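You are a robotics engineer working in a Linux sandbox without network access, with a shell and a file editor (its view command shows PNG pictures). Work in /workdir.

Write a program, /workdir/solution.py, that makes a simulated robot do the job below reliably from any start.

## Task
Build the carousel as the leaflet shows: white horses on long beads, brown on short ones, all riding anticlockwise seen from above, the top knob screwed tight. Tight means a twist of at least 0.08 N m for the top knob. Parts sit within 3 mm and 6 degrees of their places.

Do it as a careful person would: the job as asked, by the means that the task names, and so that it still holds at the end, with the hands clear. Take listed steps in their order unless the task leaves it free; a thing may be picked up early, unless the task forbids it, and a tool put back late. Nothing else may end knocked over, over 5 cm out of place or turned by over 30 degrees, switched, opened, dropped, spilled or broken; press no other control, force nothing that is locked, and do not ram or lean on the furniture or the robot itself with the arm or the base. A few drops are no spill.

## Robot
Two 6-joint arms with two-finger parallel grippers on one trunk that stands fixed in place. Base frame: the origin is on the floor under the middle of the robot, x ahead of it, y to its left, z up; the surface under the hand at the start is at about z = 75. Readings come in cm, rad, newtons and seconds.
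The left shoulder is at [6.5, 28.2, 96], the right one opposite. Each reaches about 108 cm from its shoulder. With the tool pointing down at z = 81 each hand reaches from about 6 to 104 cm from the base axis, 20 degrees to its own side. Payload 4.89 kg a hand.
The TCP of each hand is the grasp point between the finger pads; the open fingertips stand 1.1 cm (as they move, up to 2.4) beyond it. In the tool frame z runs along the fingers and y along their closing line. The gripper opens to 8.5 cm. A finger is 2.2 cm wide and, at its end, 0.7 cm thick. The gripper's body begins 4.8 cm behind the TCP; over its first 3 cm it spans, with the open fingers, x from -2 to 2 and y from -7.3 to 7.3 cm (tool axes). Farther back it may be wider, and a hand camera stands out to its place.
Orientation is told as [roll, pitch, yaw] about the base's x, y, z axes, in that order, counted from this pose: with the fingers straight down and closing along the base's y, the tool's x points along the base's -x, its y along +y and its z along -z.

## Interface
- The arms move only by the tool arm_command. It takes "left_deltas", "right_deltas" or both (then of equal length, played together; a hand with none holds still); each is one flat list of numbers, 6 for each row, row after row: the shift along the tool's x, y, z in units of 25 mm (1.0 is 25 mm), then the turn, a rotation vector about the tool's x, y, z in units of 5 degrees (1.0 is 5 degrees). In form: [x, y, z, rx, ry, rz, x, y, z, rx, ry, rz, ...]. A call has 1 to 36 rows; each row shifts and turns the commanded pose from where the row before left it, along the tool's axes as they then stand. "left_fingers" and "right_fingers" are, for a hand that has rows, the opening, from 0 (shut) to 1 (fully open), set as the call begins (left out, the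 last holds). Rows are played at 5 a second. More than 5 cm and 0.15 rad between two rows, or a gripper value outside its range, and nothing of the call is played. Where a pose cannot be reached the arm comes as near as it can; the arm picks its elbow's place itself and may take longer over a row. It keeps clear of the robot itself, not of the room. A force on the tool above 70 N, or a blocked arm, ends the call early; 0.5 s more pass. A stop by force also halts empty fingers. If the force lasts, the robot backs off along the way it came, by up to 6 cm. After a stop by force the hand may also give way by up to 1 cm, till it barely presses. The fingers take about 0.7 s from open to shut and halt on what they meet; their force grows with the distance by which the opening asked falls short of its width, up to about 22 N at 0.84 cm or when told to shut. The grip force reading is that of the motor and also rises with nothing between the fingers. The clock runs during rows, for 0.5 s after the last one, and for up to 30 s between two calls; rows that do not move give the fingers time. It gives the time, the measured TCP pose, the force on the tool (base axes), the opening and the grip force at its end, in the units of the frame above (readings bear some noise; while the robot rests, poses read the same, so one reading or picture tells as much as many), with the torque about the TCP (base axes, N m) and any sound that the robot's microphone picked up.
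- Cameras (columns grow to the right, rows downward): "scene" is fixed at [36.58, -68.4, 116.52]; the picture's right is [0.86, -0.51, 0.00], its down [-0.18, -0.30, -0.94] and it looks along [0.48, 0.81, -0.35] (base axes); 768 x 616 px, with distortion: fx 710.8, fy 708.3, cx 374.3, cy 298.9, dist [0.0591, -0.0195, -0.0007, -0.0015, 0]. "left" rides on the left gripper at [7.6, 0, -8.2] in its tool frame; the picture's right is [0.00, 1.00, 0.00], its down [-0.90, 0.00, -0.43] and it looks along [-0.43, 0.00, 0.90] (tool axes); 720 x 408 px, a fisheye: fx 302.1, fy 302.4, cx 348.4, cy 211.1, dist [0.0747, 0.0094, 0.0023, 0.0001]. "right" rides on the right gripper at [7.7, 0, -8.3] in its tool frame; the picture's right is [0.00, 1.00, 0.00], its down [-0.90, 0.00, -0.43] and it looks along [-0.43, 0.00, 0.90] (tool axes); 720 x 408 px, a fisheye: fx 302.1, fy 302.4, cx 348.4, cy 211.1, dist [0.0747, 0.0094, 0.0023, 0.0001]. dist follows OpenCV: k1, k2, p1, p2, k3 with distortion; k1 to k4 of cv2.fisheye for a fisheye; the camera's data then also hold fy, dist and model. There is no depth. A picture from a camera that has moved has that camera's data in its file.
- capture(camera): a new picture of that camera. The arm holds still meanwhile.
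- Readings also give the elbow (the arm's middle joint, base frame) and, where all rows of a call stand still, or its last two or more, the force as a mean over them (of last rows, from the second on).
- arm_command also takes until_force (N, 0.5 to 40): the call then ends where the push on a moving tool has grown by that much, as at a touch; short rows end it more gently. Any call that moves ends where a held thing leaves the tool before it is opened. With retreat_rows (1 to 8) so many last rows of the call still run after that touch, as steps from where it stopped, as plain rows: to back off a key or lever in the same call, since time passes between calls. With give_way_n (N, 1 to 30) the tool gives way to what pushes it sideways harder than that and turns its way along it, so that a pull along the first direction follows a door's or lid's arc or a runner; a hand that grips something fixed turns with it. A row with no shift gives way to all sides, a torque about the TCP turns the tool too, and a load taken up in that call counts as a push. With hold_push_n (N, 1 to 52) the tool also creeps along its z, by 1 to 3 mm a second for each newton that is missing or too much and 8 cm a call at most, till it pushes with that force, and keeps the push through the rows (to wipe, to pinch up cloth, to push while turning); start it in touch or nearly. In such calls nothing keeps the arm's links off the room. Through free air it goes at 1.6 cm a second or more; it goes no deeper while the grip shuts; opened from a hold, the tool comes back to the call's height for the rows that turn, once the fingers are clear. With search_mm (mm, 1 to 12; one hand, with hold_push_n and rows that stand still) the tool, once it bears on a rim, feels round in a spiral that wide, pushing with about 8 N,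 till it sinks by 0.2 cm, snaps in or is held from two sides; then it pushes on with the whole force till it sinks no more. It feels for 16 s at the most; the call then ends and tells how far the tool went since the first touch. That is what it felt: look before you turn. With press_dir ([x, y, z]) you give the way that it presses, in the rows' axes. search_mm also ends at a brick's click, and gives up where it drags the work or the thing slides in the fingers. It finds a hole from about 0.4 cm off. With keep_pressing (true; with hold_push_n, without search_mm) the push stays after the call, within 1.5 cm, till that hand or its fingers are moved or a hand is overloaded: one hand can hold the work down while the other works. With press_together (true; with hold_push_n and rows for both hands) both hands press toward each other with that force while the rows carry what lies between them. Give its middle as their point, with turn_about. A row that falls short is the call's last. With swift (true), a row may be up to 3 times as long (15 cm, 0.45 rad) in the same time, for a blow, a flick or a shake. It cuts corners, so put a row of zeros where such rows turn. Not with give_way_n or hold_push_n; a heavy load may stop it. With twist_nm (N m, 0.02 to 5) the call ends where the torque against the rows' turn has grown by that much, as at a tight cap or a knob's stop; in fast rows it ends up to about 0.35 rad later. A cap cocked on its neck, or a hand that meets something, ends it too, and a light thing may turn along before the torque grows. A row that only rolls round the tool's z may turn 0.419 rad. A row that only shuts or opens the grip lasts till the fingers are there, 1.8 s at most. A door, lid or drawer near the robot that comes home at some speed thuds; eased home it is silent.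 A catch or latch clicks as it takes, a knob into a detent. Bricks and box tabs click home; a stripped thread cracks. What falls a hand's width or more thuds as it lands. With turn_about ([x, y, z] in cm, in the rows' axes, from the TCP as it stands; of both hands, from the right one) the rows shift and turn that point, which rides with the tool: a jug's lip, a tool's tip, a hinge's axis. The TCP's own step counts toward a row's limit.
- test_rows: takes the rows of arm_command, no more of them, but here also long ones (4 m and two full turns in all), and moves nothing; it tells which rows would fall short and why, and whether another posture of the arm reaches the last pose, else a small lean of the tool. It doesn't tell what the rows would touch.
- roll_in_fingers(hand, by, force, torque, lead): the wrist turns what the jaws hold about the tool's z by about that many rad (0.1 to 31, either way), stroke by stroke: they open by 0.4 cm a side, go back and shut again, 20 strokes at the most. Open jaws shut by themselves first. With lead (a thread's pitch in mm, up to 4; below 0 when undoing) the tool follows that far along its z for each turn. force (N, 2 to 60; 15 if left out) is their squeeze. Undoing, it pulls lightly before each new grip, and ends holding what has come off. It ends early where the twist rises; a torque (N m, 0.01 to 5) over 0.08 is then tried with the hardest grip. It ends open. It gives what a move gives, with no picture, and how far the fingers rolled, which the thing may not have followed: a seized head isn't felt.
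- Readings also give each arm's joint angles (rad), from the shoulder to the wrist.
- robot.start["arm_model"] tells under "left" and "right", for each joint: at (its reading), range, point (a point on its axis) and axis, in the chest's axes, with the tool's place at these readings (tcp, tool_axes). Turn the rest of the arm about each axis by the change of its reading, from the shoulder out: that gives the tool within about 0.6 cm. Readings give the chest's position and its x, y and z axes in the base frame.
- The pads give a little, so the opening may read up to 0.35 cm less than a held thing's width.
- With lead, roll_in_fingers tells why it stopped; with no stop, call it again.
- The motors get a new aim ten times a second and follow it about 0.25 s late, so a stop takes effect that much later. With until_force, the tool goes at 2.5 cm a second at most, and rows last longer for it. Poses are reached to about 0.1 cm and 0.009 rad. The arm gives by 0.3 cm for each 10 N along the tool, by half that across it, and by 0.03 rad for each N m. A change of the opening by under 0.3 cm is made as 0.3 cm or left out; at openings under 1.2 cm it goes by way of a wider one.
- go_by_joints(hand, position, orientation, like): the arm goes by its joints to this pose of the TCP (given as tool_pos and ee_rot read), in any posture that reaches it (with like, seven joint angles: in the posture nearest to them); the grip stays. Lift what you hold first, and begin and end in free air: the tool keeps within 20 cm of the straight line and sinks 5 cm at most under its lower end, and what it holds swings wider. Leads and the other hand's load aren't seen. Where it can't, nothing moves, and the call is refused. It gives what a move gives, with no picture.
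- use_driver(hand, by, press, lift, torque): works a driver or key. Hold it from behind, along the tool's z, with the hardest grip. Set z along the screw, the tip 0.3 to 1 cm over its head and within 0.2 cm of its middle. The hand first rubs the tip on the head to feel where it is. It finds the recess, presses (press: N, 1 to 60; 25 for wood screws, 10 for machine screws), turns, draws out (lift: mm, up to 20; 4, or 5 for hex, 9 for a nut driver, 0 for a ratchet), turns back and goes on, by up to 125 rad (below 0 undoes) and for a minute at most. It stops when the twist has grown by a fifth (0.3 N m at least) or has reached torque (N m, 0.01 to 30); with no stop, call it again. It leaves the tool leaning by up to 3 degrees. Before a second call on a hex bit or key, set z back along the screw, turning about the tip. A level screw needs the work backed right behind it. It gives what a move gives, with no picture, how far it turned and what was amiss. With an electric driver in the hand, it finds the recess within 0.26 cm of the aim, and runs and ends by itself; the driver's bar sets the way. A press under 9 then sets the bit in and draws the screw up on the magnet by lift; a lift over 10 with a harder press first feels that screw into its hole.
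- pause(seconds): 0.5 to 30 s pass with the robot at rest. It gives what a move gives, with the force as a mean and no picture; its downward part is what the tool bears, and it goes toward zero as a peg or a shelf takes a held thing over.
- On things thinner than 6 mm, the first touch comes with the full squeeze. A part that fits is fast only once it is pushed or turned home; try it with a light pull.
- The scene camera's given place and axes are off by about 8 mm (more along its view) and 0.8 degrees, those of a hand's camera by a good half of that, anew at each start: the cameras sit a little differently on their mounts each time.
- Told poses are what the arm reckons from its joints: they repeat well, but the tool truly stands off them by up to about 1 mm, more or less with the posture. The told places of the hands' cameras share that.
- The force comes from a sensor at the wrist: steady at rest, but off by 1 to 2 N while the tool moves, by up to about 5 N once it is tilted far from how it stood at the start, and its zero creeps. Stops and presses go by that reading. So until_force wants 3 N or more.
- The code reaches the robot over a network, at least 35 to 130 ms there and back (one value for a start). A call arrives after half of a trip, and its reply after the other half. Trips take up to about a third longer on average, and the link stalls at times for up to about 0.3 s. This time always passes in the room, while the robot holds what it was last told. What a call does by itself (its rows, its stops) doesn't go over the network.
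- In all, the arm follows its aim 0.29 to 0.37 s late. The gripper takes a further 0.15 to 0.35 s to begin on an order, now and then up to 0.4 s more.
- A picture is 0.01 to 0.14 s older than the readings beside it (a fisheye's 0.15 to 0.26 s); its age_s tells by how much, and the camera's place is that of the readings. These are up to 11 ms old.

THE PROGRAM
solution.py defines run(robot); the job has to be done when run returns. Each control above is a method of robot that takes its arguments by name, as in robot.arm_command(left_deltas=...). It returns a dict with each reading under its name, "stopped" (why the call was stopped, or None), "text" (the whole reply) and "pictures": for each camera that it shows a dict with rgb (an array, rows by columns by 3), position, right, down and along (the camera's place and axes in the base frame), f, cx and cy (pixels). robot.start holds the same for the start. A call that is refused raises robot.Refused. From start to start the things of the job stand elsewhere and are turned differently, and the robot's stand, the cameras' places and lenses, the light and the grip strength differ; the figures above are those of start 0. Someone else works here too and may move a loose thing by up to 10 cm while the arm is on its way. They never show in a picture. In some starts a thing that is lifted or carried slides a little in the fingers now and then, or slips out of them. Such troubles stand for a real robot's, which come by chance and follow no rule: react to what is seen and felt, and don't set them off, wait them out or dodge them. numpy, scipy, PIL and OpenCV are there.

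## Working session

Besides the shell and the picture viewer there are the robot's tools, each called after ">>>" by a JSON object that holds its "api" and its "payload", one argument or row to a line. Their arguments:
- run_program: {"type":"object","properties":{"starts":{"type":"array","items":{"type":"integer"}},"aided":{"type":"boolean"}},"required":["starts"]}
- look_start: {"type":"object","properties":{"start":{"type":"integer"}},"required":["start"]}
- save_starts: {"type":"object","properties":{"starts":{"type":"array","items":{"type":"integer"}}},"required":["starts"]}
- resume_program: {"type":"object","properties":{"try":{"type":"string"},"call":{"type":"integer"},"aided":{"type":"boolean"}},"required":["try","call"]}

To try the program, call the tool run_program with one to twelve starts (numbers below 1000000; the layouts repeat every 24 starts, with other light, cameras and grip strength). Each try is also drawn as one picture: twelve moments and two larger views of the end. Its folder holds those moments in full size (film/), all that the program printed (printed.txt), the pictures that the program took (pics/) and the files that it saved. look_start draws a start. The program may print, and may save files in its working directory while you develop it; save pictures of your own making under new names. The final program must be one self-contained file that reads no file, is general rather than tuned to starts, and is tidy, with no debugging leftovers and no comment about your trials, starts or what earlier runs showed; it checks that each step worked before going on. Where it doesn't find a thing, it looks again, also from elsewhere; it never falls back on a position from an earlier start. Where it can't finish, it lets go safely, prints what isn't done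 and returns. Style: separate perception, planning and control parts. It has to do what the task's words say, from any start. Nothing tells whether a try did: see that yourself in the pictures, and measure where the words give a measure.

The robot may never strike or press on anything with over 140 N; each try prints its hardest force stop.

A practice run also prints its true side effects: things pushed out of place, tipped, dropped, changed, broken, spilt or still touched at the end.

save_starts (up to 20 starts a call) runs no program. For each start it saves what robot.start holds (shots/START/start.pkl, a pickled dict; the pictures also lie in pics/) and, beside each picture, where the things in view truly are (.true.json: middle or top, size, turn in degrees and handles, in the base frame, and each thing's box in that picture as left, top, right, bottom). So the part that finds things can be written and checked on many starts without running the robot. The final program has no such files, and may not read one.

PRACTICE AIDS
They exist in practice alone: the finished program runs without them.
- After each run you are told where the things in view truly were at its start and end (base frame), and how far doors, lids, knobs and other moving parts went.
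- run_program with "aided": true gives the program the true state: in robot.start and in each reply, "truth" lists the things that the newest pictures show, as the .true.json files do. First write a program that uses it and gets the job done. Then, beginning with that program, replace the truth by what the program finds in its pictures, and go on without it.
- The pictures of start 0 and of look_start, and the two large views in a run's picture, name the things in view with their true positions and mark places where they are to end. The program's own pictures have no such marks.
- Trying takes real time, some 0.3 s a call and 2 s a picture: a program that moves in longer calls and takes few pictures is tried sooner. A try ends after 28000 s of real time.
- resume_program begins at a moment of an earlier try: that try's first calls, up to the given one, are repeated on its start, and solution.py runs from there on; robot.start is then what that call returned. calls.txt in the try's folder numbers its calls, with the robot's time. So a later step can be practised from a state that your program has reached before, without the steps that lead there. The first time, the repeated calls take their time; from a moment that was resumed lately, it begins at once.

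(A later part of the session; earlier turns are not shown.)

>>> {"api": "run_program", "payload": {
  "starts": [306,307,308,309,310,311,312],
  "aided": false
}}

```text
start 306: the program ran to its end; ended at 1388 s after 771 calls; force stops 0; side effects: none; picture: runs/026_start306/film.png
truly, at the start (base frame, cm): carousel deck middle [95.4, 35.1, 77.6], turned 167.0 degrees; centre column middle [72.2, 16.8, 80.1], turned -138.0 degrees; striped canopy middle [91.5, -18.0, 78.1], turned -90.0 degrees; carousel pole middle [79.0, 34.5, 81.2], turned -90.0 degrees; long bead middle [104.1, -2.7, 76.5], turned 180.0 degrees; carousel horse middle [72.2, 22.1, 78.7], turned 165.0 degrees; carousel pole middle [79.0, 29.5, 81.2], turned -90.0 degrees; short bead middle [71.6, 9.1, 76.6], turned -55.0 degrees; carousel horse middle [93.7, -5.7, 78.7], turned 10.0 degrees; carousel pole middle [79.0, 24.5, 81.2], turned -90.0 degrees; long bead middle [79.0, -15.5, 77.4], turned -90.0 degrees; carousel horse middle [70.1, 28.7, 78.7], turned 72.0 degrees; carousel pole middle [79.0, 19.5, 81.2], turned -90.0 degrees; short bead middle [80.0, 11.8, 76.6], turned 168.0 degrees; carousel horse middle [76.2, 5.6, 78.7], turned 66.0 degrees; top knob middle [79.0, -21.5, 77.8], turned -90.0 degrees
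truly, at the end (base frame, cm): carousel deck middle [89.8, 9.5, 79.8], turned 36.0 degrees; centre column middle [89.8, 9.5, 85.7], turned -63.0 degrees; striped canopy middle [89.8, 9.5, 90.9], turned -82.0 degrees; carousel pole middle [90.7, 14.6, 84.2], turned 112.0 degrees; long bead middle [90.8, 14.6, 81.8], turned 110.0 degrees; carousel horse middle [89.0, 4.4, 84.6], turned -10.0 degrees; short bead middle [84.7, 10.4, 81.0], turned -22.0 degrees; carousel horse middle [84.7, 10.2, 83.0], turned -101.0 degrees; carousel pole middle [88.9, 4.4, 84.2], turned -159.0 degrees; long bead middle [88.9, 4.3, 81.8], turned -38.0 degrees; carousel horse middle [90.6, 14.6, 84.6], turned 169.0 degrees; carousel pole middle [84.7, 10.4, 84.2], turned 160.0 degrees; carousel horse middle [94.9, 8.7, 83.0], turned 83.0 degrees; top knob middle [89.9, 9.5, 95.1], turned -82.0 degrees
The carousel is built and its knob is tight.

start 307: the program ran to its end; ended at 1706 s after 847 calls; force stops 0; side effects: none; picture: runs/026_start307/film.png
truly, at the start (base frame, cm): carousel deck middle [86.5, 22.0, 77.6], turned -90.0 degrees; centre column middle [69.4, 24.2, 80.1], turned -168.0 degrees; striped canopy middle [86.5, -33.0, 78.1], turned -90.0 degrees; carousel pole middle [74.0, 19.5, 81.2], turned -90.0 degrees; long bead middle [78.5, -20.5, 77.4], turned -98.0 degrees; carousel horse middle [67.8, -18.1, 78.7], turned -178.0 degrees; carousel pole middle [74.0, 14.5, 81.2], turned -90.0 degrees; short bead middle [96.4, -17.5, 75.7], turned 99.0 degrees; carousel horse middle [90.0, -19.2, 78.7], turned -90.0 degrees; carousel pole middle [74.0, 9.5, 81.2], turned -90.0 degrees; long bead middle [74.0, -30.5, 77.4], turned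 -90.0 degrees; carousel horse middle [72.3, -10.6, 78.7], turned 178.0 degrees; carousel pole middle [74.0, 4.5, 81.2], turned -90.0 degrees; short bead middle [64.8, -12.3, 76.6], turned -161.0 degrees; carousel horse middle [95.8, 8.1, 78.2], turned 21.0 degrees; top knob middle [64.4, -27.7, 77.3], turned -160.0 degrees
truly, at the end (base frame, cm): carousel deck middle [84.8, -5.5, 79.8], turned 178.0 degrees; centre column middle [84.8, -5.5, 85.7], turned 55.0 degrees; striped canopy middle [84.8, -5.5, 90.9], turned -78.0 degrees; carousel pole middle [88.6, -2.0, 84.2], turned -27.0 degrees; long bead middle [88.2, -9.4, 81.8], turned 58.0 degrees; carousel horse middle [81.2, -1.8, 84.6], turned -138.0 degrees; carousel pole middle [80.9, -9.1, 84.2], turned 179.0 degrees; short bead middle [88.6, -2.0, 81.0], turned -31.0 degrees; carousel horse middle [88.5, -2.0, 83.0], turned 134.0 degrees; carousel pole middle [81.3, -1.7, 84.2], turned 168.0 degrees; long bead middle [81.2, -1.7, 81.8], turned -70.0 degrees; carousel horse middle [88.3, -9.3, 84.6], turned 40.0 degrees; carousel pole middle [88.2, -9.4, 84.2], turned -154.0 degrees; short bead middle [80.9, -9.1, 81.0], turned -170.0 degrees; carousel horse middle [80.9, -9.2, 83.0], turned -47.0 degrees; top knob middle [84.8, -5.5, 95.1], turned -132.0 degrees
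The carousel is built and its knob is tight.

start 308: the program ran to its end; ended at 1487 s after 799 calls; force stops 0; side effects: none; picture: runs/026_start308/film.png
truly, at the start (base frame, cm): carousel deck middle [89.4, 34.0, 77.6], turned -179.0 degrees; centre column middle [65.8, 20.8, 80.1], turned 101.0 degrees; striped canopy middle [86.5, -23.0, 78.1], turned -90.0 degrees; carousel pole middle [74.0, 29.5, 81.2], turned -90.0 degrees; long bead middle [70.0, -8.7, 77.4], turned -57.0 degrees; carousel horse middle [96.5, 6.5, 77.8], turned 77.0 degrees; carousel pole middle [74.0, 24.5, 81.2], turned -90.0 degrees; short bead middle [96.8, -5.6, 75.8], turned 84.0 degrees; carousel horse middle [69.3, -1.4, 78.7], turned 63.0 degrees; carousel pole middle [74.0, 19.5, 81.2], turned -90.0 degrees; long bead middle [74.0, -20.5, 77.4], turned -90.0 degrees; carousel horse middle [87.0, 21.6, 78.7], turned 169.0 degrees; carousel pole middle [74.0, 14.5, 81.2], turned -90.0 degrees; short bead middle [68.5, 4.7, 76.6], turned 150.0 degrees; carousel horse middle [98.2, 17.1, 75.7], turned -102.0 degrees; top knob middle [74.0, -26.5, 77.8], turned -90.0 degrees
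truly, at the end (base frame, cm): carousel deck middle [85.1, 4.3, 79.8], turned 14.0 degrees; centre column middle [85.1, 4.3, 85.7], turned -166.0 degrees; striped canopy middle [85.1, 4.3, 90.9], turned -78.0 degrees; long bead middle [82.5, -0.1, 81.8], turned -35.0 degrees; carousel horse middle [87.7, 8.8, 84.6], turned 149.0 degrees; carousel pole middle [89.6, 1.6, 84.2], turned 47.0 degrees; short bead middle [80.7, 6.9, 81.0], turned 128.0 degrees; carousel horse middle [80.7, 6.8, 83.0], turned -121.0 degrees; carousel pole middle [82.5, -0.2, 84.2], turned 174.0 degrees; long bead middle [87.8, 8.7, 81.8], turned -147.0 degrees; carousel horse middle [82.6, -0.2, 84.6], turned -30.0 degrees; carousel pole middle [80.7, 6.9, 84.2], turned 168.0 degrees; short bead middle [89.6, 1.6, 81.0], turned 14.0 degrees; carousel horse middle [89.6, 1.7, 83.0], turned 62.0 degrees; top knob middle [85.1, 4.3, 95.1], turned 89.0 degrees
The carousel is built and its knob is tight.

start 309: the program ran to its end; ended at 1587 s after 865 calls; force stops 0; side effects: none; picture: runs/026_start309/film.png
truly, at the start (base frame, cm): carousel deck middle [96.8, 31.9, 77.6], turned 11.0 degrees; centre column middle [73.2, 19.3, 80.1], turned 41.0 degrees; striped canopy middle [91.5, -28.0, 78.1], turned -90.0 degrees; carousel pole middle [79.0, 24.5, 81.2], turned -90.0 degrees; long bead middle [89.8, 16.6, 77.4], turned 138.0 degrees; carousel horse middle [74.9, -2.2, 78.7], turned -104.0 degrees; carousel pole middle [79.0, 19.5, 81.2], turned -90.0 degrees; short bead middle [84.0, -15.6, 76.6], turned -140.0 degrees; carousel horse middle [103.1, 3.3, 77.8], turned 103.0 degrees; carousel pole middle [79.0, 14.5, 81.2], turned -90.0 degrees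; long bead middle [79.0, -25.5, 77.4], turned -90.0 degrees; carousel horse middle [94.1, -17.9, 78.7], turned -175.0 degrees; carousel pole middle [79.0, 9.5, 81.2], turned -90.0 degrees; short bead middle [103.5, -14.7, 75.7], turned 29.0 degrees; carousel horse middle [71.7, 26.1, 78.7], turned -76.0 degrees; top knob middle [69.9, -24.3, 77.3], turned -168.0 degrees
truly, at the end (base frame, cm): carousel deck middle [90.1, -0.6, 79.8], turned 167.0 degrees; centre column middle [90.1, -0.6, 85.7], turned -143.0 degrees; striped canopy middle [90.1, -0.6, 90.9], turned -83.0 degrees; carousel pole middle [94.5, 2.1, 84.2], turned -36.0 degrees; long bead middle [85.6, -3.3, 81.8], turned 100.0 degrees; carousel horse middle [94.4, 2.3, 84.6], turned 123.0 degrees; carousel pole middle [92.9, -5.0, 84.2], turned -116.0 degrees; short bead middle [87.4, 3.8, 81.0], turned -166.0 degrees; carousel horse middle [87.2, 3.7, 83.0], turned -148.0 degrees; carousel pole middle [85.7, -3.3, 84.2], turned 166.0 degrees; carousel horse middle [85.7, -3.4, 84.6], turned -58.0 degrees; carousel pole middle [87.4, 3.8, 84.2], turned 160.0 degrees; short bead middle [92.8, -5.1, 81.0], turned -159.0 degrees; carousel horse middle [92.9, -4.9, 83.0], turned 32.0 degrees; top knob middle [90.1, -0.5, 95.1], turned 7.0 degrees
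The carousel is built and its knob is tight.

start 310: the program ran to its end; ended at 1587 s after 848 calls; force stops 0; side effects: none; picture: runs/026_start310/film.png
truly, at the start (base frame, cm): carousel deck middle [94.3, 28.5, 77.6], turned -132.0 degrees; centre column middle [76.5, 28.0, 80.1], turned 16.0 degrees; striped canopy middle [91.5, -28.0, 78.1], turned -90.0 degrees; carousel pole middle [79.0, 24.5, 81.2], turned -90.0 degrees; long bead middle [80.3, -17.0, 77.4], turned -124.0 degrees; carousel horse middle [69.2, -17.0, 78.7], turned 45.0 degrees; carousel pole middle [79.0, 19.5, 81.2], turned -90.0 degrees; short bead middle [72.2, 11.3, 76.6], turned -173.0 degrees; carousel horse middle [103.4, -14.7, 75.7], turned -136.0 degrees; carousel pole middle [79.0, 14.5, 81.2], turned -90.0 degrees; long bead middle [69.9, -35.3, 77.4], turned 78.0 degrees; carousel horse middle [101.2, -4.4, 77.8], turned 99.0 degrees; carousel pole middle [79.0, 9.5, 81.2], turned -90.0 degrees; short bead middle [87.8, -17.4, 76.6], turned -138.0 degrees; carousel horse middle [77.2, -0.6, 78.7], turned -23.0 degrees; top knob middle [79.0, -31.5, 77.8], turned -90.0 degrees
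truly, at the end (base frame, cm): carousel deck middle [89.9, -0.5, 79.8], turned 86.0 degrees; centre column middle [89.9, -0.5, 85.7], turned 178.0 degrees; striped canopy middle [89.9, -0.5, 90.9], turned -95.0 degrees; carousel pole middle [93.8, 2.8, 84.2], turned 5.0 degrees; long bead middle [93.8, 2.9, 81.8], turned 178.0 degrees; carousel horse middle [93.7, 2.9, 84.6], turned 133.0 degrees; carousel pole middle [93.3, -4.5, 84.2], turned -117.0 degrees; short bead middle [86.5, 3.3, 81.0], turned 143.0 degrees; carousel horse middle [93.3, -4.4, 83.0], turned 42.0 degrees; carousel pole middle [85.9, -3.9, 84.2], turned 176.0 degrees; long bead middle [85.9, -3.9, 81.8], turned -123.0 degrees; carousel horse middle [86.0, -3.9, 84.6], turned -49.0 degrees; carousel pole middle [86.5, 3.4, 84.2], turned 146.0 degrees; short bead middle [93.3, -4.5, 81.0], turned -69.0 degrees; carousel horse middle [86.5, 3.3, 83.0], turned -140.0 degrees; top knob middle [89.9, -0.5, 95.1], turned -95.0 degrees
The carousel is built and its knob is tight.

start 311: the program ran to its end; ended at 1981 s after 994 calls; force stops 0; side effects: none; picture: runs/026_start311/film.png
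truly, at the start (base frame, cm): carousel deck middle [86.5, 27.0, 77.6], turned -90.0 degrees; centre column middle [67.9, 24.6, 80.1], turned 148.0 degrees; striped canopy middle [86.5, -28.0, 78.1], turned -90.0 degrees; carousel pole middle [74.0, 24.5, 81.2], turned -90.0 degrees; long bead middle [94.9, -2.1, 77.4], turned -92.0 degrees; carousel horse middle [97.4, -16.1, 77.8], turned 91.0 degrees; carousel pole middle [74.0, 19.5, 81.2], turned -90.0 degrees; short bead middle [66.8, 2.2, 76.6], turned 30.0 degrees; carousel horse middle [90.0, -14.2, 78.7], turned -90.0 degrees; carousel pole middle [74.0, 14.5, 81.2], turned -90.0 degrees; long bead middle [64.9, -20.7, 77.4], turned -56.0 degrees; carousel horse middle [67.4, -6.3, 78.7], turned -165.0 degrees; carousel pole middle [74.0, 9.5, 81.2], turned -90.0 degrees; short bead middle [72.1, 0.6, 76.6], turned 162.0 degrees; carousel horse middle [97.0, 11.5, 77.8], turned 119.0 degrees; top knob middle [64.9, -32.0, 77.3], turned -168.0 degrees
truly, at the end (base frame, cm): carousel deck middle [85.2, -0.6, 79.8], turned 169.0 degrees; centre column middle [85.2, -0.6, 85.7], turned 172.0 degrees; striped canopy middle [85.2, -0.6, 90.9], turned -86.0 degrees; carousel pole middle [89.5, 2.2, 84.2], turned 100.0 degrees; long bead middle [82.2, 3.7, 81.8], turned 54.0 degrees; carousel horse middle [88.0, -4.9, 84.6], turned 37.0 degrees; carousel pole middle [88.0, -5.0, 84.2], turned 23.0 degrees; short bead middle [80.8, -3.5, 81.0], turned 2.0 degrees; carousel horse middle [89.4, 2.3, 83.0], turned 123.0 degrees; carousel pole middle [80.8, -3.5, 84.2], turned 168.0 degrees; long bead middle [88.0, -5.0, 81.8], turned -56.0 degrees; carousel horse middle [82.1, 3.6, 84.6], turned -143.0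 degrees; carousel pole middle [82.3, 3.7, 84.2], turned 168.0 degrees; carousel horse middle [80.9, -3.7, 83.0], turned -57.0 degrees; top knob middle [85.1, -0.6, 95.1], turned -156.0 degrees
The carousel is built and its knob is tight.

start 312: the program ran to its end; ended at 1424 s after 760 calls; force stops 0; side effects: none; picture: runs/026_start312/film.png
truly, at the start (base frame, cm): carousel deck middle [89.3, 34.7, 77.6], turned 143.0 degrees; centre column middle [66.6, 23.4, 80.1], turned -167.0 degrees; striped canopy middle [86.5, -23.0, 78.1], turned -90.0 degrees; carousel pole middle [74.0, 29.5, 81.2], turned -90.0 degrees; long bead middle [98.9, 11.5, 76.5], turned 108.0 degrees; carousel horse middle [71.8, -3.9, 78.7], turned 84.0 degrees; carousel pole middle [74.0, 24.5, 81.2], turned -90.0 degrees; short bead middle [98.1, -11.5, 75.7], turned -91.0 degrees; carousel horse middle [79.9, 16.2, 78.7], turned -61.0 degrees; carousel pole middle [74.0, 19.5, 81.2], turned -90.0 degrees; long bead middle [64.3, -25.3, 77.4], turned 178.0 degrees; carousel horse middle [66.4, 8.9, 78.7], turned -15.0 degrees; carousel pole middle [74.0, 14.5, 81.2], turned -90.0 degrees; short bead middle [69.6, 2.6, 76.6], turned -30.0 degrees; carousel horse middle [67.7, 15.1, 78.7], turned 40.0 degrees; top knob middle [74.0, -26.5, 77.8], turned -90.0 degrees
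truly, at the end (base frame, cm): carousel deck middle [84.9, 4.3, 79.8], turned -9.0 degrees; centre column middle [84.9, 4.3, 85.7], turned -150.0 degrees; striped canopy middle [85.0, 4.4, 90.9], turned -78.0 degrees; long bead middle [89.1, 7.4, 81.8], turned -9.0 degrees; carousel horse middle [80.9, 1.2, 84.6], turned -51.0 degrees; carousel pole middle [88.0, 0.1, 84.2], turned 27.0 degrees; carousel horse middle [88.1, 0.2, 83.0], turned 39.0 degrees; carousel pole middle [80.8, 1.3, 84.2], turned -59.0 degrees; long bead middle [80.7, 1.3, 81.8], turned 36.0 degrees; carousel horse middle [89.0, 7.4, 84.6], turned 129.0 degrees; carousel pole middle [81.9, 8.5, 84.2], turned -61.0 degrees; short bead middle [87.9, 0.1, 81.0], turned 136.0 degrees; carousel horse middle [81.8, 8.4, 83.0], turned -144.0 degrees; top knob middle [84.9, 4.3, 95.1], turned 125.0 degrees
The carousel is built and its knob is tight.
```

```bash
cd /workdir; md5sum solution.py dev/final_026.py; ls runs | tail -20
```

```text
87bd09caa005e1a717e648f58548a2db  solution.py
87bd09caa005e1a717e648f58548a2db  dev/final_026.py
023_start201
023_start202
023_start203
023_start204
023_start205
024_start300
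024_start301
024_start302
024_start303
024_start304
024_start305
025_start104
025_start303
026_start306
026_start307
026_start308
026_start309
026_start310
026_start311
026_start312
```

```bash
cd /workdir; for s in 306 307 308 309 310 311 312; do echo == $s; ls runs/026_start$s; cat runs/026_start$s/printed.txt | tail -5; ls runs/026_start$s/pics | wc -l; done
```

```text
== 306
calls.txt
film
film.png
pics
printed.txt
solution.py
The carousel is built and its knob is tight.
174
== 307
calls.txt
film
film.png
pics
printed.txt
solution.py
The carousel is built and its knob is tight.
206
== 308
calls.txt
film
film.png
pics
printed.txt
solution.py
The carousel is built and its knob is tight.
184
== 309
calls.txt
film
film.png
pics
printed.txt
solution.py
The carousel is built and its knob is tight.
196
== 310
calls.txt
film
film.png
pics
printed.txt
solution.py
The carousel is built and its knob is tight.
190
== 311
calls.txt
film
film.png
pics
printed.txt
solution.py
The carousel is built and its knob is tight.
248
== 312
calls.txt
film
film.png
pics
printed.txt
solution.py
The carousel is built and its knob is tight.
172
```

>>> {"api": "run_program", "payload": {
  "starts": [313,314,315,316,317,318,319]
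}}

```text
start 313: the program ran to its end; ended at 1521 s after 783 calls; force stops 0; side effects: none; picture: runs/027_start313/film.png
truly, at the start (base frame, cm): carousel deck middle [86.5, 27.0, 77.6], turned -90.0 degrees; centre column middle [64.6, 14.3, 80.1], turned 176.0 degrees; striped canopy middle [86.5, -28.0, 78.1], turned -90.0 degrees; carousel pole middle [74.0, 24.5, 81.2], turned -90.0 degrees; long bead middle [92.6, -16.6, 77.4], turned 76.0 degrees; carousel horse middle [66.3, -7.0, 78.7], turned 37.0 degrees; carousel pole middle [74.0, 19.5, 81.2], turned -90.0 degrees; short bead middle [66.3, -1.4, 76.6], turned 136.0 degrees; carousel horse middle [86.1, -15.2, 78.7], turned 29.0 degrees; carousel pole middle [74.0, 14.5, 81.2], turned -90.0 degrees; long bead middle [74.0, -25.5, 77.4], turned -90.0 degrees; carousel horse middle [67.1, 8.1, 78.7], turned -34.0 degrees; carousel pole middle [74.0, 9.5, 81.2], turned -90.0 degrees; short bead middle [97.6, -10.5, 75.7], turned -68.0 degrees; carousel horse middle [91.8, 11.5, 78.7], turned -109.0 degrees; top knob middle [64.7, -29.8, 77.3], turned -100.0 degrees
truly, at the end (base frame, cm): carousel deck middle [84.9, -0.5, 79.8], turned 73.0 degrees; centre column middle [84.9, -0.5, 85.7], turned 168.0 degrees; striped canopy middle [84.9, -0.5, 90.9], turned -86.0 degrees; carousel pole middle [89.5, 1.9, 84.2], turned 97.0 degrees; long bead middle [89.5, 1.9, 81.8], turned -120.0 degrees; carousel horse middle [80.3, -3.1, 84.6], turned -59.0 degrees; carousel pole middle [87.3, -5.1, 84.2], turned -130.0 degrees; short bead middle [82.4, 4.1, 81.0], turned 122.0 degrees; carousel horse middle [82.3, 4.1, 83.0], turned -151.0 degrees; carousel pole middle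 [80.3, -3.0, 84.2], turned 162.0 degrees; long bead middle [80.2, -2.9, 81.8], turned -102.0 degrees; carousel horse middle [89.4, 2.0, 84.6], turned 118.0 degrees; carousel pole middle [82.4, 4.1, 84.2], turned 157.0 degrees; short bead middle [87.3, -5.1, 81.0], turned 89.0 degrees; carousel horse middle [87.4, -5.1, 83.0], turned 28.0 degrees; top knob middle [84.9, -0.5, 95.1], turned -154.0 degrees
The carousel is built and its knob is tight.

start 314: the program ran to its end; ended at 1491 s after 806 calls; force stops 0; side effects: none; picture: runs/027_start314/film.png
truly, at the start (base frame, cm): carousel deck middle [91.5, 28.4, 77.6], turned -139.0 degrees; centre column middle [74.9, 12.4, 80.1], turned 174.0 degrees; striped canopy middle [91.5, -28.0, 78.1], turned -90.0 degrees; carousel pole middle [79.0, 24.5, 81.2], turned -90.0 degrees; long bead middle [72.4, -11.8, 77.4], turned 89.0 degrees; carousel horse middle [101.3, -12.8, 77.8], turned 78.0 degrees; carousel pole middle [79.0, 19.5, 81.2], turned -90.0 degrees; short bead middle [70.1, -18.1, 76.6], turned 37.0 degrees; carousel horse middle [101.3, 5.8, 77.8], turned -97.0 degrees; carousel pole middle [79.0, 14.5, 81.2], turned -90.0 degrees; long bead middle [79.0, -25.5, 77.4], turned -90.0 degrees; carousel horse middle [69.8, 5.4, 78.7], turned -38.0 degrees; carousel pole middle [79.0, 9.5, 81.2], turned -90.0 degrees; short bead middle [77.3, 0.3, 76.6], turned -102.0 degrees; carousel horse middle [77.4, -8.6, 78.7], turned 46.0 degrees; top knob middle [79.0, -31.5, 77.8], turned -90.0 degrees
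truly, at the end (base frame, cm): carousel deck middle [90.0, -0.4, 79.8], turned 13.0 degrees; centre column middle [90.0, -0.4, 85.7], turned -24.0 degrees; striped canopy middle [90.0, -0.4, 90.9], turned -87.0 degrees; carousel pole middle [92.8, 4.0, 84.2], turned 19.0 degrees; long bead middle [85.6, 2.4, 81.8], turned 67.0 degrees; carousel horse middle [94.4, -3.1, 84.6], turned 57.0 degrees; carousel pole middle [94.4, -3.2, 84.2], turned -99.0 degrees; short bead middle [87.2, -4.8, 81.0], turned 75.0 degrees; carousel horse middle [87.3, -4.8, 83.0], turned -32.0 degrees; carousel pole middle [87.2, -4.8, 84.2], turned -166.0 degrees; long bead middle [94.3, -3.2, 81.8], turned 118.0 degrees; carousel horse middle [85.6, 2.2, 84.6], turned -122.0 degrees; carousel pole middle [85.6, 2.4, 84.2], turned 169.0 degrees; short bead middle [92.8, 4.0, 81.0], turned 167.0 degrees; carousel horse middle [92.6, 4.0, 83.0], turned 148.0 degrees; top knob middle [90.0, -0.3, 95.1], turned -75.0 degrees
The carousel is built and its knob is tight.

start 315: the program ran to its end; ended at 1451 s after 766 calls; force stops 0; side effects: none; picture: runs/027_start315/film.png
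truly, at the start (base frame, cm): carousel deck middle [90.6, 22.0, 77.6], turned 104.0 degrees; centre column middle [86.1, 5.2, 80.1], turned -65.0 degrees; striped canopy middle [86.5, -33.0, 78.1], turned -90.0 degrees; carousel pole middle [74.0, 19.5, 81.2], turned -90.0 degrees; long bead middle [78.2, -16.0, 77.4], turned -171.0 degrees; carousel horse middle [99.8, -26.6, 77.8], turned -107.0 degrees; carousel pole middle [74.0, 14.5, 81.2], turned -90.0 degrees; short bead middle [76.4, -20.3, 76.6], turned 38.0 degrees; carousel horse middle [85.2, -18.4, 78.7], turned -66.0 degrees; carousel pole middle [74.0, 9.5, 81.2], turned -90.0 degrees; long bead middle [74.0, -30.5, 77.4], turned -90.0 degrees; carousel horse middle [64.7, 24.0, 78.7], turned -31.0 degrees; carousel pole middle [74.0, 4.5, 81.2], turned -90.0 degrees; short bead middle [70.1, 5.1, 76.6], turned -18.0 degrees; carousel horse middle [70.9, -5.1, 78.7], turned 9.0 degrees; top knob middle [64.2, -30.8, 77.3], turned -73.0 degrees
truly, at the end (base frame, cm): carousel deck middle [84.8, -5.5, 79.8], turned -82.0 degrees; centre column middle [84.9, -5.5, 85.7], turned 77.0 degrees; striped canopy middle [84.9, -5.5, 90.9], turned -158.0 degrees; carousel pole middle [89.0, -8.6, 84.2], turned -111.0 degrees; long bead middle [88.0, -1.3, 81.8], turned 121.0 degrees; carousel horse middle [81.8, -9.7, 84.6], turned -38.0 degrees; carousel pole middle [80.7, -2.3, 84.2], turned 93.0 degrees; carousel horse middle [89.0, -8.5, 83.0], turned 54.0 degrees; carousel pole middle [88.0, -1.3, 84.2], turned 96.0 degrees; long bead middle [81.7, -9.5, 81.8], turned 25.0 degrees; carousel horse middle [88.0, -1.2, 84.6], turned 142.0 degrees; carousel pole middle [81.7, -9.6, 84.2], turned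 129.0 degrees; short bead middle [80.7, -2.2, 81.0], turned -110.0 degrees; carousel horse middle [80.7, -2.4, 83.0], turned -127.0 degrees; top knob middle [84.9, -5.5, 95.1], turned 155.0 degrees
The carousel is built and its knob is tight.

start 316: the program ran to its end; ended at 1384 s after 774 calls; force stops 0; side effects: none; picture: runs/027_start316/film.png
truly, at the start (base frame, cm): carousel deck middle [86.5, 32.0, 77.6], turned -90.0 degrees; centre column middle [71.4, 11.3, 80.1], turned -173.0 degrees; striped canopy middle [86.5, -23.0, 78.1], turned -90.0 degrees; carousel pole middle [74.0, 29.5, 81.2], turned -90.0 degrees; long bead middle [79.0, 20.4, 77.4], turned -120.0 degrees; carousel horse middle [68.4, -11.1, 78.7], turned 46.0 degrees; carousel pole middle [74.0, 24.5, 81.2], turned -90.0 degrees; short bead middle [86.9, 14.4, 76.6], turned -61.0 degrees; carousel horse middle [96.8, -10.1, 77.8], turned 118.0 degrees; carousel pole middle [74.0, 19.5, 81.2], turned -90.0 degrees; long bead middle [64.2, -24.7, 77.4], turned -125.0 degrees; carousel horse middle [67.4, 3.8, 78.7], turned -34.0 degrees; carousel pole middle [74.0, 14.5, 81.2], turned -90.0 degrees; short bead middle [71.3, -5.0, 76.6], turned 51.0 degrees; carousel horse middle [66.3, 34.3, 78.7], turned -129.0 degrees; top knob middle [74.0, -26.5, 77.8], turned -90.0 degrees
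truly, at the end (base frame, cm): carousel deck middle [85.1, 4.3, 79.8], turned 88.0 degrees; centre column middle [85.1, 4.3, 85.7], turned 33.0 degrees; striped canopy middle [85.1, 4.3, 90.9], turned -71.0 degrees; long bead middle [88.9, 7.7, 81.8], turned 130.0 degrees; carousel horse middle [81.3, 0.7, 84.6], turned -46.0 degrees; carousel pole middle [88.6, 0.4, 84.2], turned 31.0 degrees; short bead middle [88.6, 0.4, 81.0], turned -175.0 degrees; carousel horse middle [88.6, 0.5, 83.0], turned 46.0 degrees; carousel pole middle [81.2, 0.8, 84.2], turned 157.0 degrees; long bead middle [81.2, 0.8, 81.8], turned -119.0 degrees; carousel horse middle [88.8, 7.8, 84.6], turned 134.0 degrees; carousel pole middle [81.6, 8.1, 84.2], turned 169.0 degrees; short bead middle [81.6, 8.1, 81.0], turned 66.0 degrees; carousel horse middle [81.5, 8.0, 83.0], turned -137.0 degrees; top knob middle [85.0, 4.3, 95.1], turned 133.0 degrees
The carousel is built and its knob is tight.

start 317: the program ran to its end; ended at 1516 s after 797 calls; force stops 0; side effects: none; picture: runs/027_start317/film.png
truly, at the start (base frame, cm): carousel deck middle [91.5, 27.0, 77.6], turned -90.0 degrees; centre column middle [69.6, 14.6, 80.1], turned -151.0 degrees; striped canopy middle [91.5, -28.0, 78.1], turned -90.0 degrees; carousel pole middle [79.0, 24.5, 81.2], turned -90.0 degrees; long bead middle [83.6, -11.3, 77.4], turned 110.0 degrees; carousel horse middle [101.6, 12.0, 77.8], turned 95.0 degrees; carousel pole middle [79.0, 19.5, 81.2], turned -90.0 degrees; short bead middle [73.4, -7.2, 76.6], turned -152.0 degrees; carousel horse middle [77.9, -5.7, 78.7], turned 83.0 degrees; carousel pole middle [79.0, 14.5, 81.2], turned -90.0 degrees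; long bead middle [70.1, -23.1, 77.4], turned -124.0 degrees; carousel horse middle [74.3, 2.0, 78.7], turned -37.0 degrees; carousel pole middle [79.0, 9.5, 81.2], turned -90.0 degrees; short bead middle [89.3, -12.8, 76.6], turned 112.0 degrees; carousel horse middle [69.3, -11.6, 78.7], turned 22.0 degrees; top knob middle [79.0, -31.5, 77.8], turned -90.0 degrees
truly, at the end (base frame, cm): carousel deck middle [90.1, -0.7, 79.8], turned 78.0 degrees; centre column middle [90.2, -0.6, 85.7], turned -160.0 degrees; striped canopy middle [90.1, -0.6, 90.9], turned -81.0 degrees; carousel pole middle [94.5, 2.2, 84.2], turned -44.0 degrees; long bead middle [94.5, 2.2, 81.8], turned 33.0 degrees; carousel horse middle [85.9, -3.5, 84.6], turned -56.0 degrees; carousel pole middle [93.0, -5.0, 84.2], turned -113.0 degrees; short bead middle [87.3, 3.7, 81.0], turned -162.0 degrees; carousel horse middle [87.2, 3.6, 83.0], turned -147.0 degrees; carousel pole middle [85.8, -3.5, 84.2], turned 165.0 degrees; long bead middle [85.7, -3.5, 81.8], turned 87.0 degrees; carousel horse middle [94.4, 2.2, 84.6], turned 125.0 degrees; carousel pole middle [87.3, 3.7, 84.2], turned 164.0 degrees; short bead middle [93.0, -5.0, 81.0], turned -86.0 degrees; carousel horse middle [93.1, -4.9, 83.0], turned 33.0 degrees; top knob middle [90.1, -0.6, 95.1], turned -94.0 degrees
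The carousel is built and its knob is tight.

start 318: the program ran to its end; ended at 1512 s after 771 calls; force stops 0; side effects: none; picture: runs/027_start318/film.png
truly, at the start (base frame, cm): carousel deck middle [90.8, 22.9, 77.6], turned 106.0 degrees; centre column middle [67.4, 24.8, 80.1], turned 79.0 degrees; striped canopy middle [86.5, -33.0, 78.1], turned -90.0 degrees; carousel pole middle [74.0, 19.5, 81.2], turned -90.0 degrees; long bead middle [72.5, -9.6, 77.4], turned 19.0 degrees; carousel horse middle [65.9, -6.0, 78.7], turned -107.0 degrees; carousel pole middle [74.0, 14.5, 81.2], turned -90.0 degrees; short bead middle [78.1, -18.9, 76.6], turned 170.0 degrees; carousel horse middle [89.9, -22.0, 78.7], turned -5.0 degrees; carousel pole middle [74.0, 9.5, 81.2], turned -90.0 degrees; long bead middle [74.0, -30.5, 77.4], turned -90.0 degrees; carousel horse middle [64.3, 5.8, 78.7], turned 106.0 degrees; carousel pole middle [74.0, 4.5, 81.2], turned -90.0 degrees; short bead middle [73.0, -13.6, 76.6], turned -119.0 degrees; carousel horse middle [69.3, 16.2, 78.7], turned -118.0 degrees; top knob middle [74.0, -36.5, 77.8], turned -90.0 degrees
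truly, at the end (base frame, cm): carousel deck middle [84.8, -5.5, 79.8], turned -32.0 degrees; centre column middle [84.8, -5.5, 85.7], turned 32.0 degrees; striped canopy middle [84.9, -5.5, 90.9], turned -107.0 degrees; carousel pole middle [89.9, -4.4, 84.2], turned 86.0 degrees; long bead middle [85.9, -10.6, 81.8], turned -50.0 degrees; carousel horse middle [83.5, -0.5, 84.6], turned -167.0 degrees; carousel pole middle [79.7, -6.7, 84.2], turned -102.0 degrees; short bead middle [79.8, -6.7, 81.0], turned 148.0 degrees; carousel horse middle [79.7, -6.8, 83.0], turned -76.0 degrees; carousel pole middle [83.6, -0.5, 84.2], turned 146.0 degrees; long bead middle [83.6, -0.5, 81.8], turned -99.0 degrees; carousel horse middle [86.0, -10.6, 84.6], turned 12.0 degrees; carousel pole middle [85.9, -10.6, 84.2], turned -178.0 degrees; carousel horse middle [89.8, -4.3, 83.0], turned 101.0 degrees; top knob middle [84.9, -5.5, 95.1], turned 108.0 degrees
The carousel is built and its knob is tight.

start 319: the program ran to its end; ended at 1645 s after 855 calls; force stops 0; side effects: none; picture: runs/027_start319/film.png
truly, at the start (base frame, cm): carousel deck middle [86.5, 22.0, 77.6], turned -90.0 degrees; centre column middle [70.3, 10.7, 80.1], turned -63.0 degrees; striped canopy middle [86.5, -33.0, 78.1], turned -90.0 degrees; carousel pole middle [74.0, 19.5, 81.2], turned -90.0 degrees; long bead middle [96.2, -12.8, 76.5], turned 97.0 degrees; carousel horse middle [68.0, -17.4, 78.7], turned 33.0 degrees; carousel pole middle [74.0, 14.5, 81.2], turned -90.0 degrees; short bead middle [97.1, -17.2, 75.8], turned 96.0 degrees; carousel horse middle [67.3, -23.9, 78.7], turned 7.0 degrees; carousel pole middle [74.0, 9.5, 81.2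], turned -90.0 degrees; long bead middle [65.3, -33.1, 77.4], turned -59.0 degrees; carousel horse middle [98.5, 7.0, 75.7], turned -118.0 degrees; carousel pole middle [74.0, 4.5, 81.2], turned -90.0 degrees; short bead middle [89.3, 4.9, 76.6], turned 155.0 degrees; carousel horse middle [70.7, -10.3, 78.7], turned -136.0 degrees; top knob middle [74.0, -36.5, 77.8], turned -90.0 degrees
truly, at the end (base frame, cm): carousel deck middle [84.8, -5.5, 79.8], turned 87.0 degrees; centre column middle [84.8, -5.5, 85.7], turned 140.0 degrees; striped canopy middle [84.8, -5.5, 90.9], turned -73.0 degrees; carousel pole middle [88.6, -2.1, 84.2], turned -31.0 degrees; long bead middle [88.7, -2.1, 81.8], turned -155.0 degrees; carousel horse middle [80.9, -9.0, 84.6], turned -48.0 degrees; carousel pole middle [80.8, -8.9, 84.2], turned 178.0 degrees; short bead middle [88.2, -9.4, 81.0], turned -50.0 degrees; carousel horse middle [81.3, -1.7, 83.0], turned -138.0 degrees; carousel pole middle [81.3, -1.6, 84.2], turned 176.0 degrees; long bead middle [80.8, -9.0, 81.8], turned 140.0 degrees; carousel horse middle [88.5, -2.0, 84.6], turned 132.0 degrees; carousel pole middle [88.2, -9.4, 84.2], turned -144.0 degrees; short bead middle [81.3, -1.6, 81.0], turned 143.0 degrees; carousel horse middle [88.2, -9.3, 83.0], turned 45.0 degrees; top knob middle [84.8, -5.5, 95.1], turned 143.0 degrees
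The carousel is built and its knob is tight.
```

View /workdir/runs/027_start315/film.png

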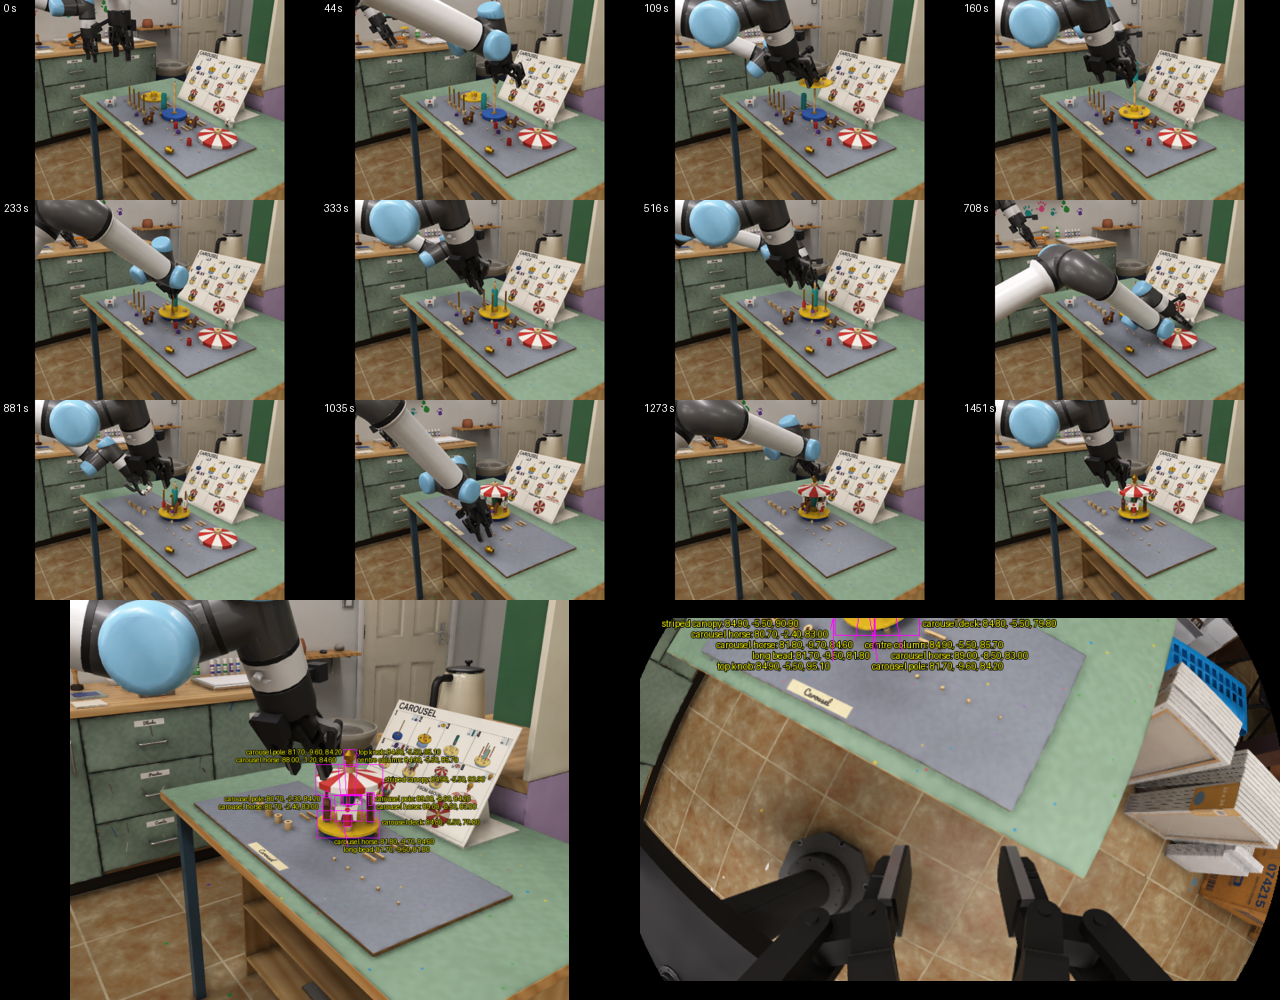

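```bash
cd /workdir; for d in runs/026_* runs/027_*; do echo $d $(ls $d/pics | wc -l) $(wc -l < $d/calls.txt); done; ls runs/027_start315/film; head -30 runs/027_start315/calls.txt; cat dev/pm.py
```

```text
runs/026_start306 174 771
runs/026_start307 206 847
runs/026_start308 184 799
runs/026_start309 196 865
runs/026_start310 190 848
runs/026_start311 248 994
runs/026_start312 172 760
runs/027_start313 168 783
runs/027_start314 168 806
runs/027_start315 152 766
runs/027_start316 164 774
runs/027_start317 170 797
runs/027_start318 186 771
runs/027_start319 186 855
00_0s.png
01_44s.png
02_109s.png
03_160s.png
04_233s.png
05_333s.png
06_516s.png
07_708s.png
08_881s.png
09_1035s.png
10_1273s.png
11_1451s.png
1 1.4 s arm_command
2 3.2 s arm_command
3 5.0 s arm_command
4 6.1 s pause
5 6.2 s capture
6 9.4 s arm_command
7 10.5 s pause
8 10.6 s capture
9 18.2 s arm_command
10 19.3 s pause
11 19.4 s capture
12 21.0 s arm_command
13 22.1 s pause
14 22.2 s capture
15 24.0 s arm_command
16 25.1 s pause
17 25.2 s capture
18 29.1 s arm_command
19 30.9 s arm_command
20 32.0 s pause
21 32.1 s capture
22 35.3 s arm_command
23 36.4 s pause
24 36.5 s capture
25 44.1 s arm_command
26 45.5 s pause
27 45.5 s capture
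28 47.3 s arm_command
29 48.4 s pause
30 48.5 s capture
"""montage of a run's own pictures: python pm.py RUN cols scale call call ..."""
import sys,glob,cv2,numpy as np,json
run,cols,sc=sys.argv[1],int(sys.argv[2]),float(sys.argv[3]); ims=[]
files={int(f.split('/')[-1].split('_')[0]):f for f in glob.glob(f'/workdir/runs/{run}/pics/*.png')}
for n in sys.argv[4:]:
    k=min(files,key=lambda c:abs(c-int(n))); im=cv2.resize(cv2.imread(files[k]),None,fx=sc,fy=sc,interpolation=cv2.INTER_AREA)
    cv2.putText(im,str(k),(5,18),0,.6,(0,255,255),2); ims.append(im)
while len(ims)%cols: ims.append(ims[0]*0)
cv2.imwrite('/workdir/v/a.png',np.vstack([np.hstack(ims[i:i+cols]) for i in range(0,len(ims),cols)]))
```

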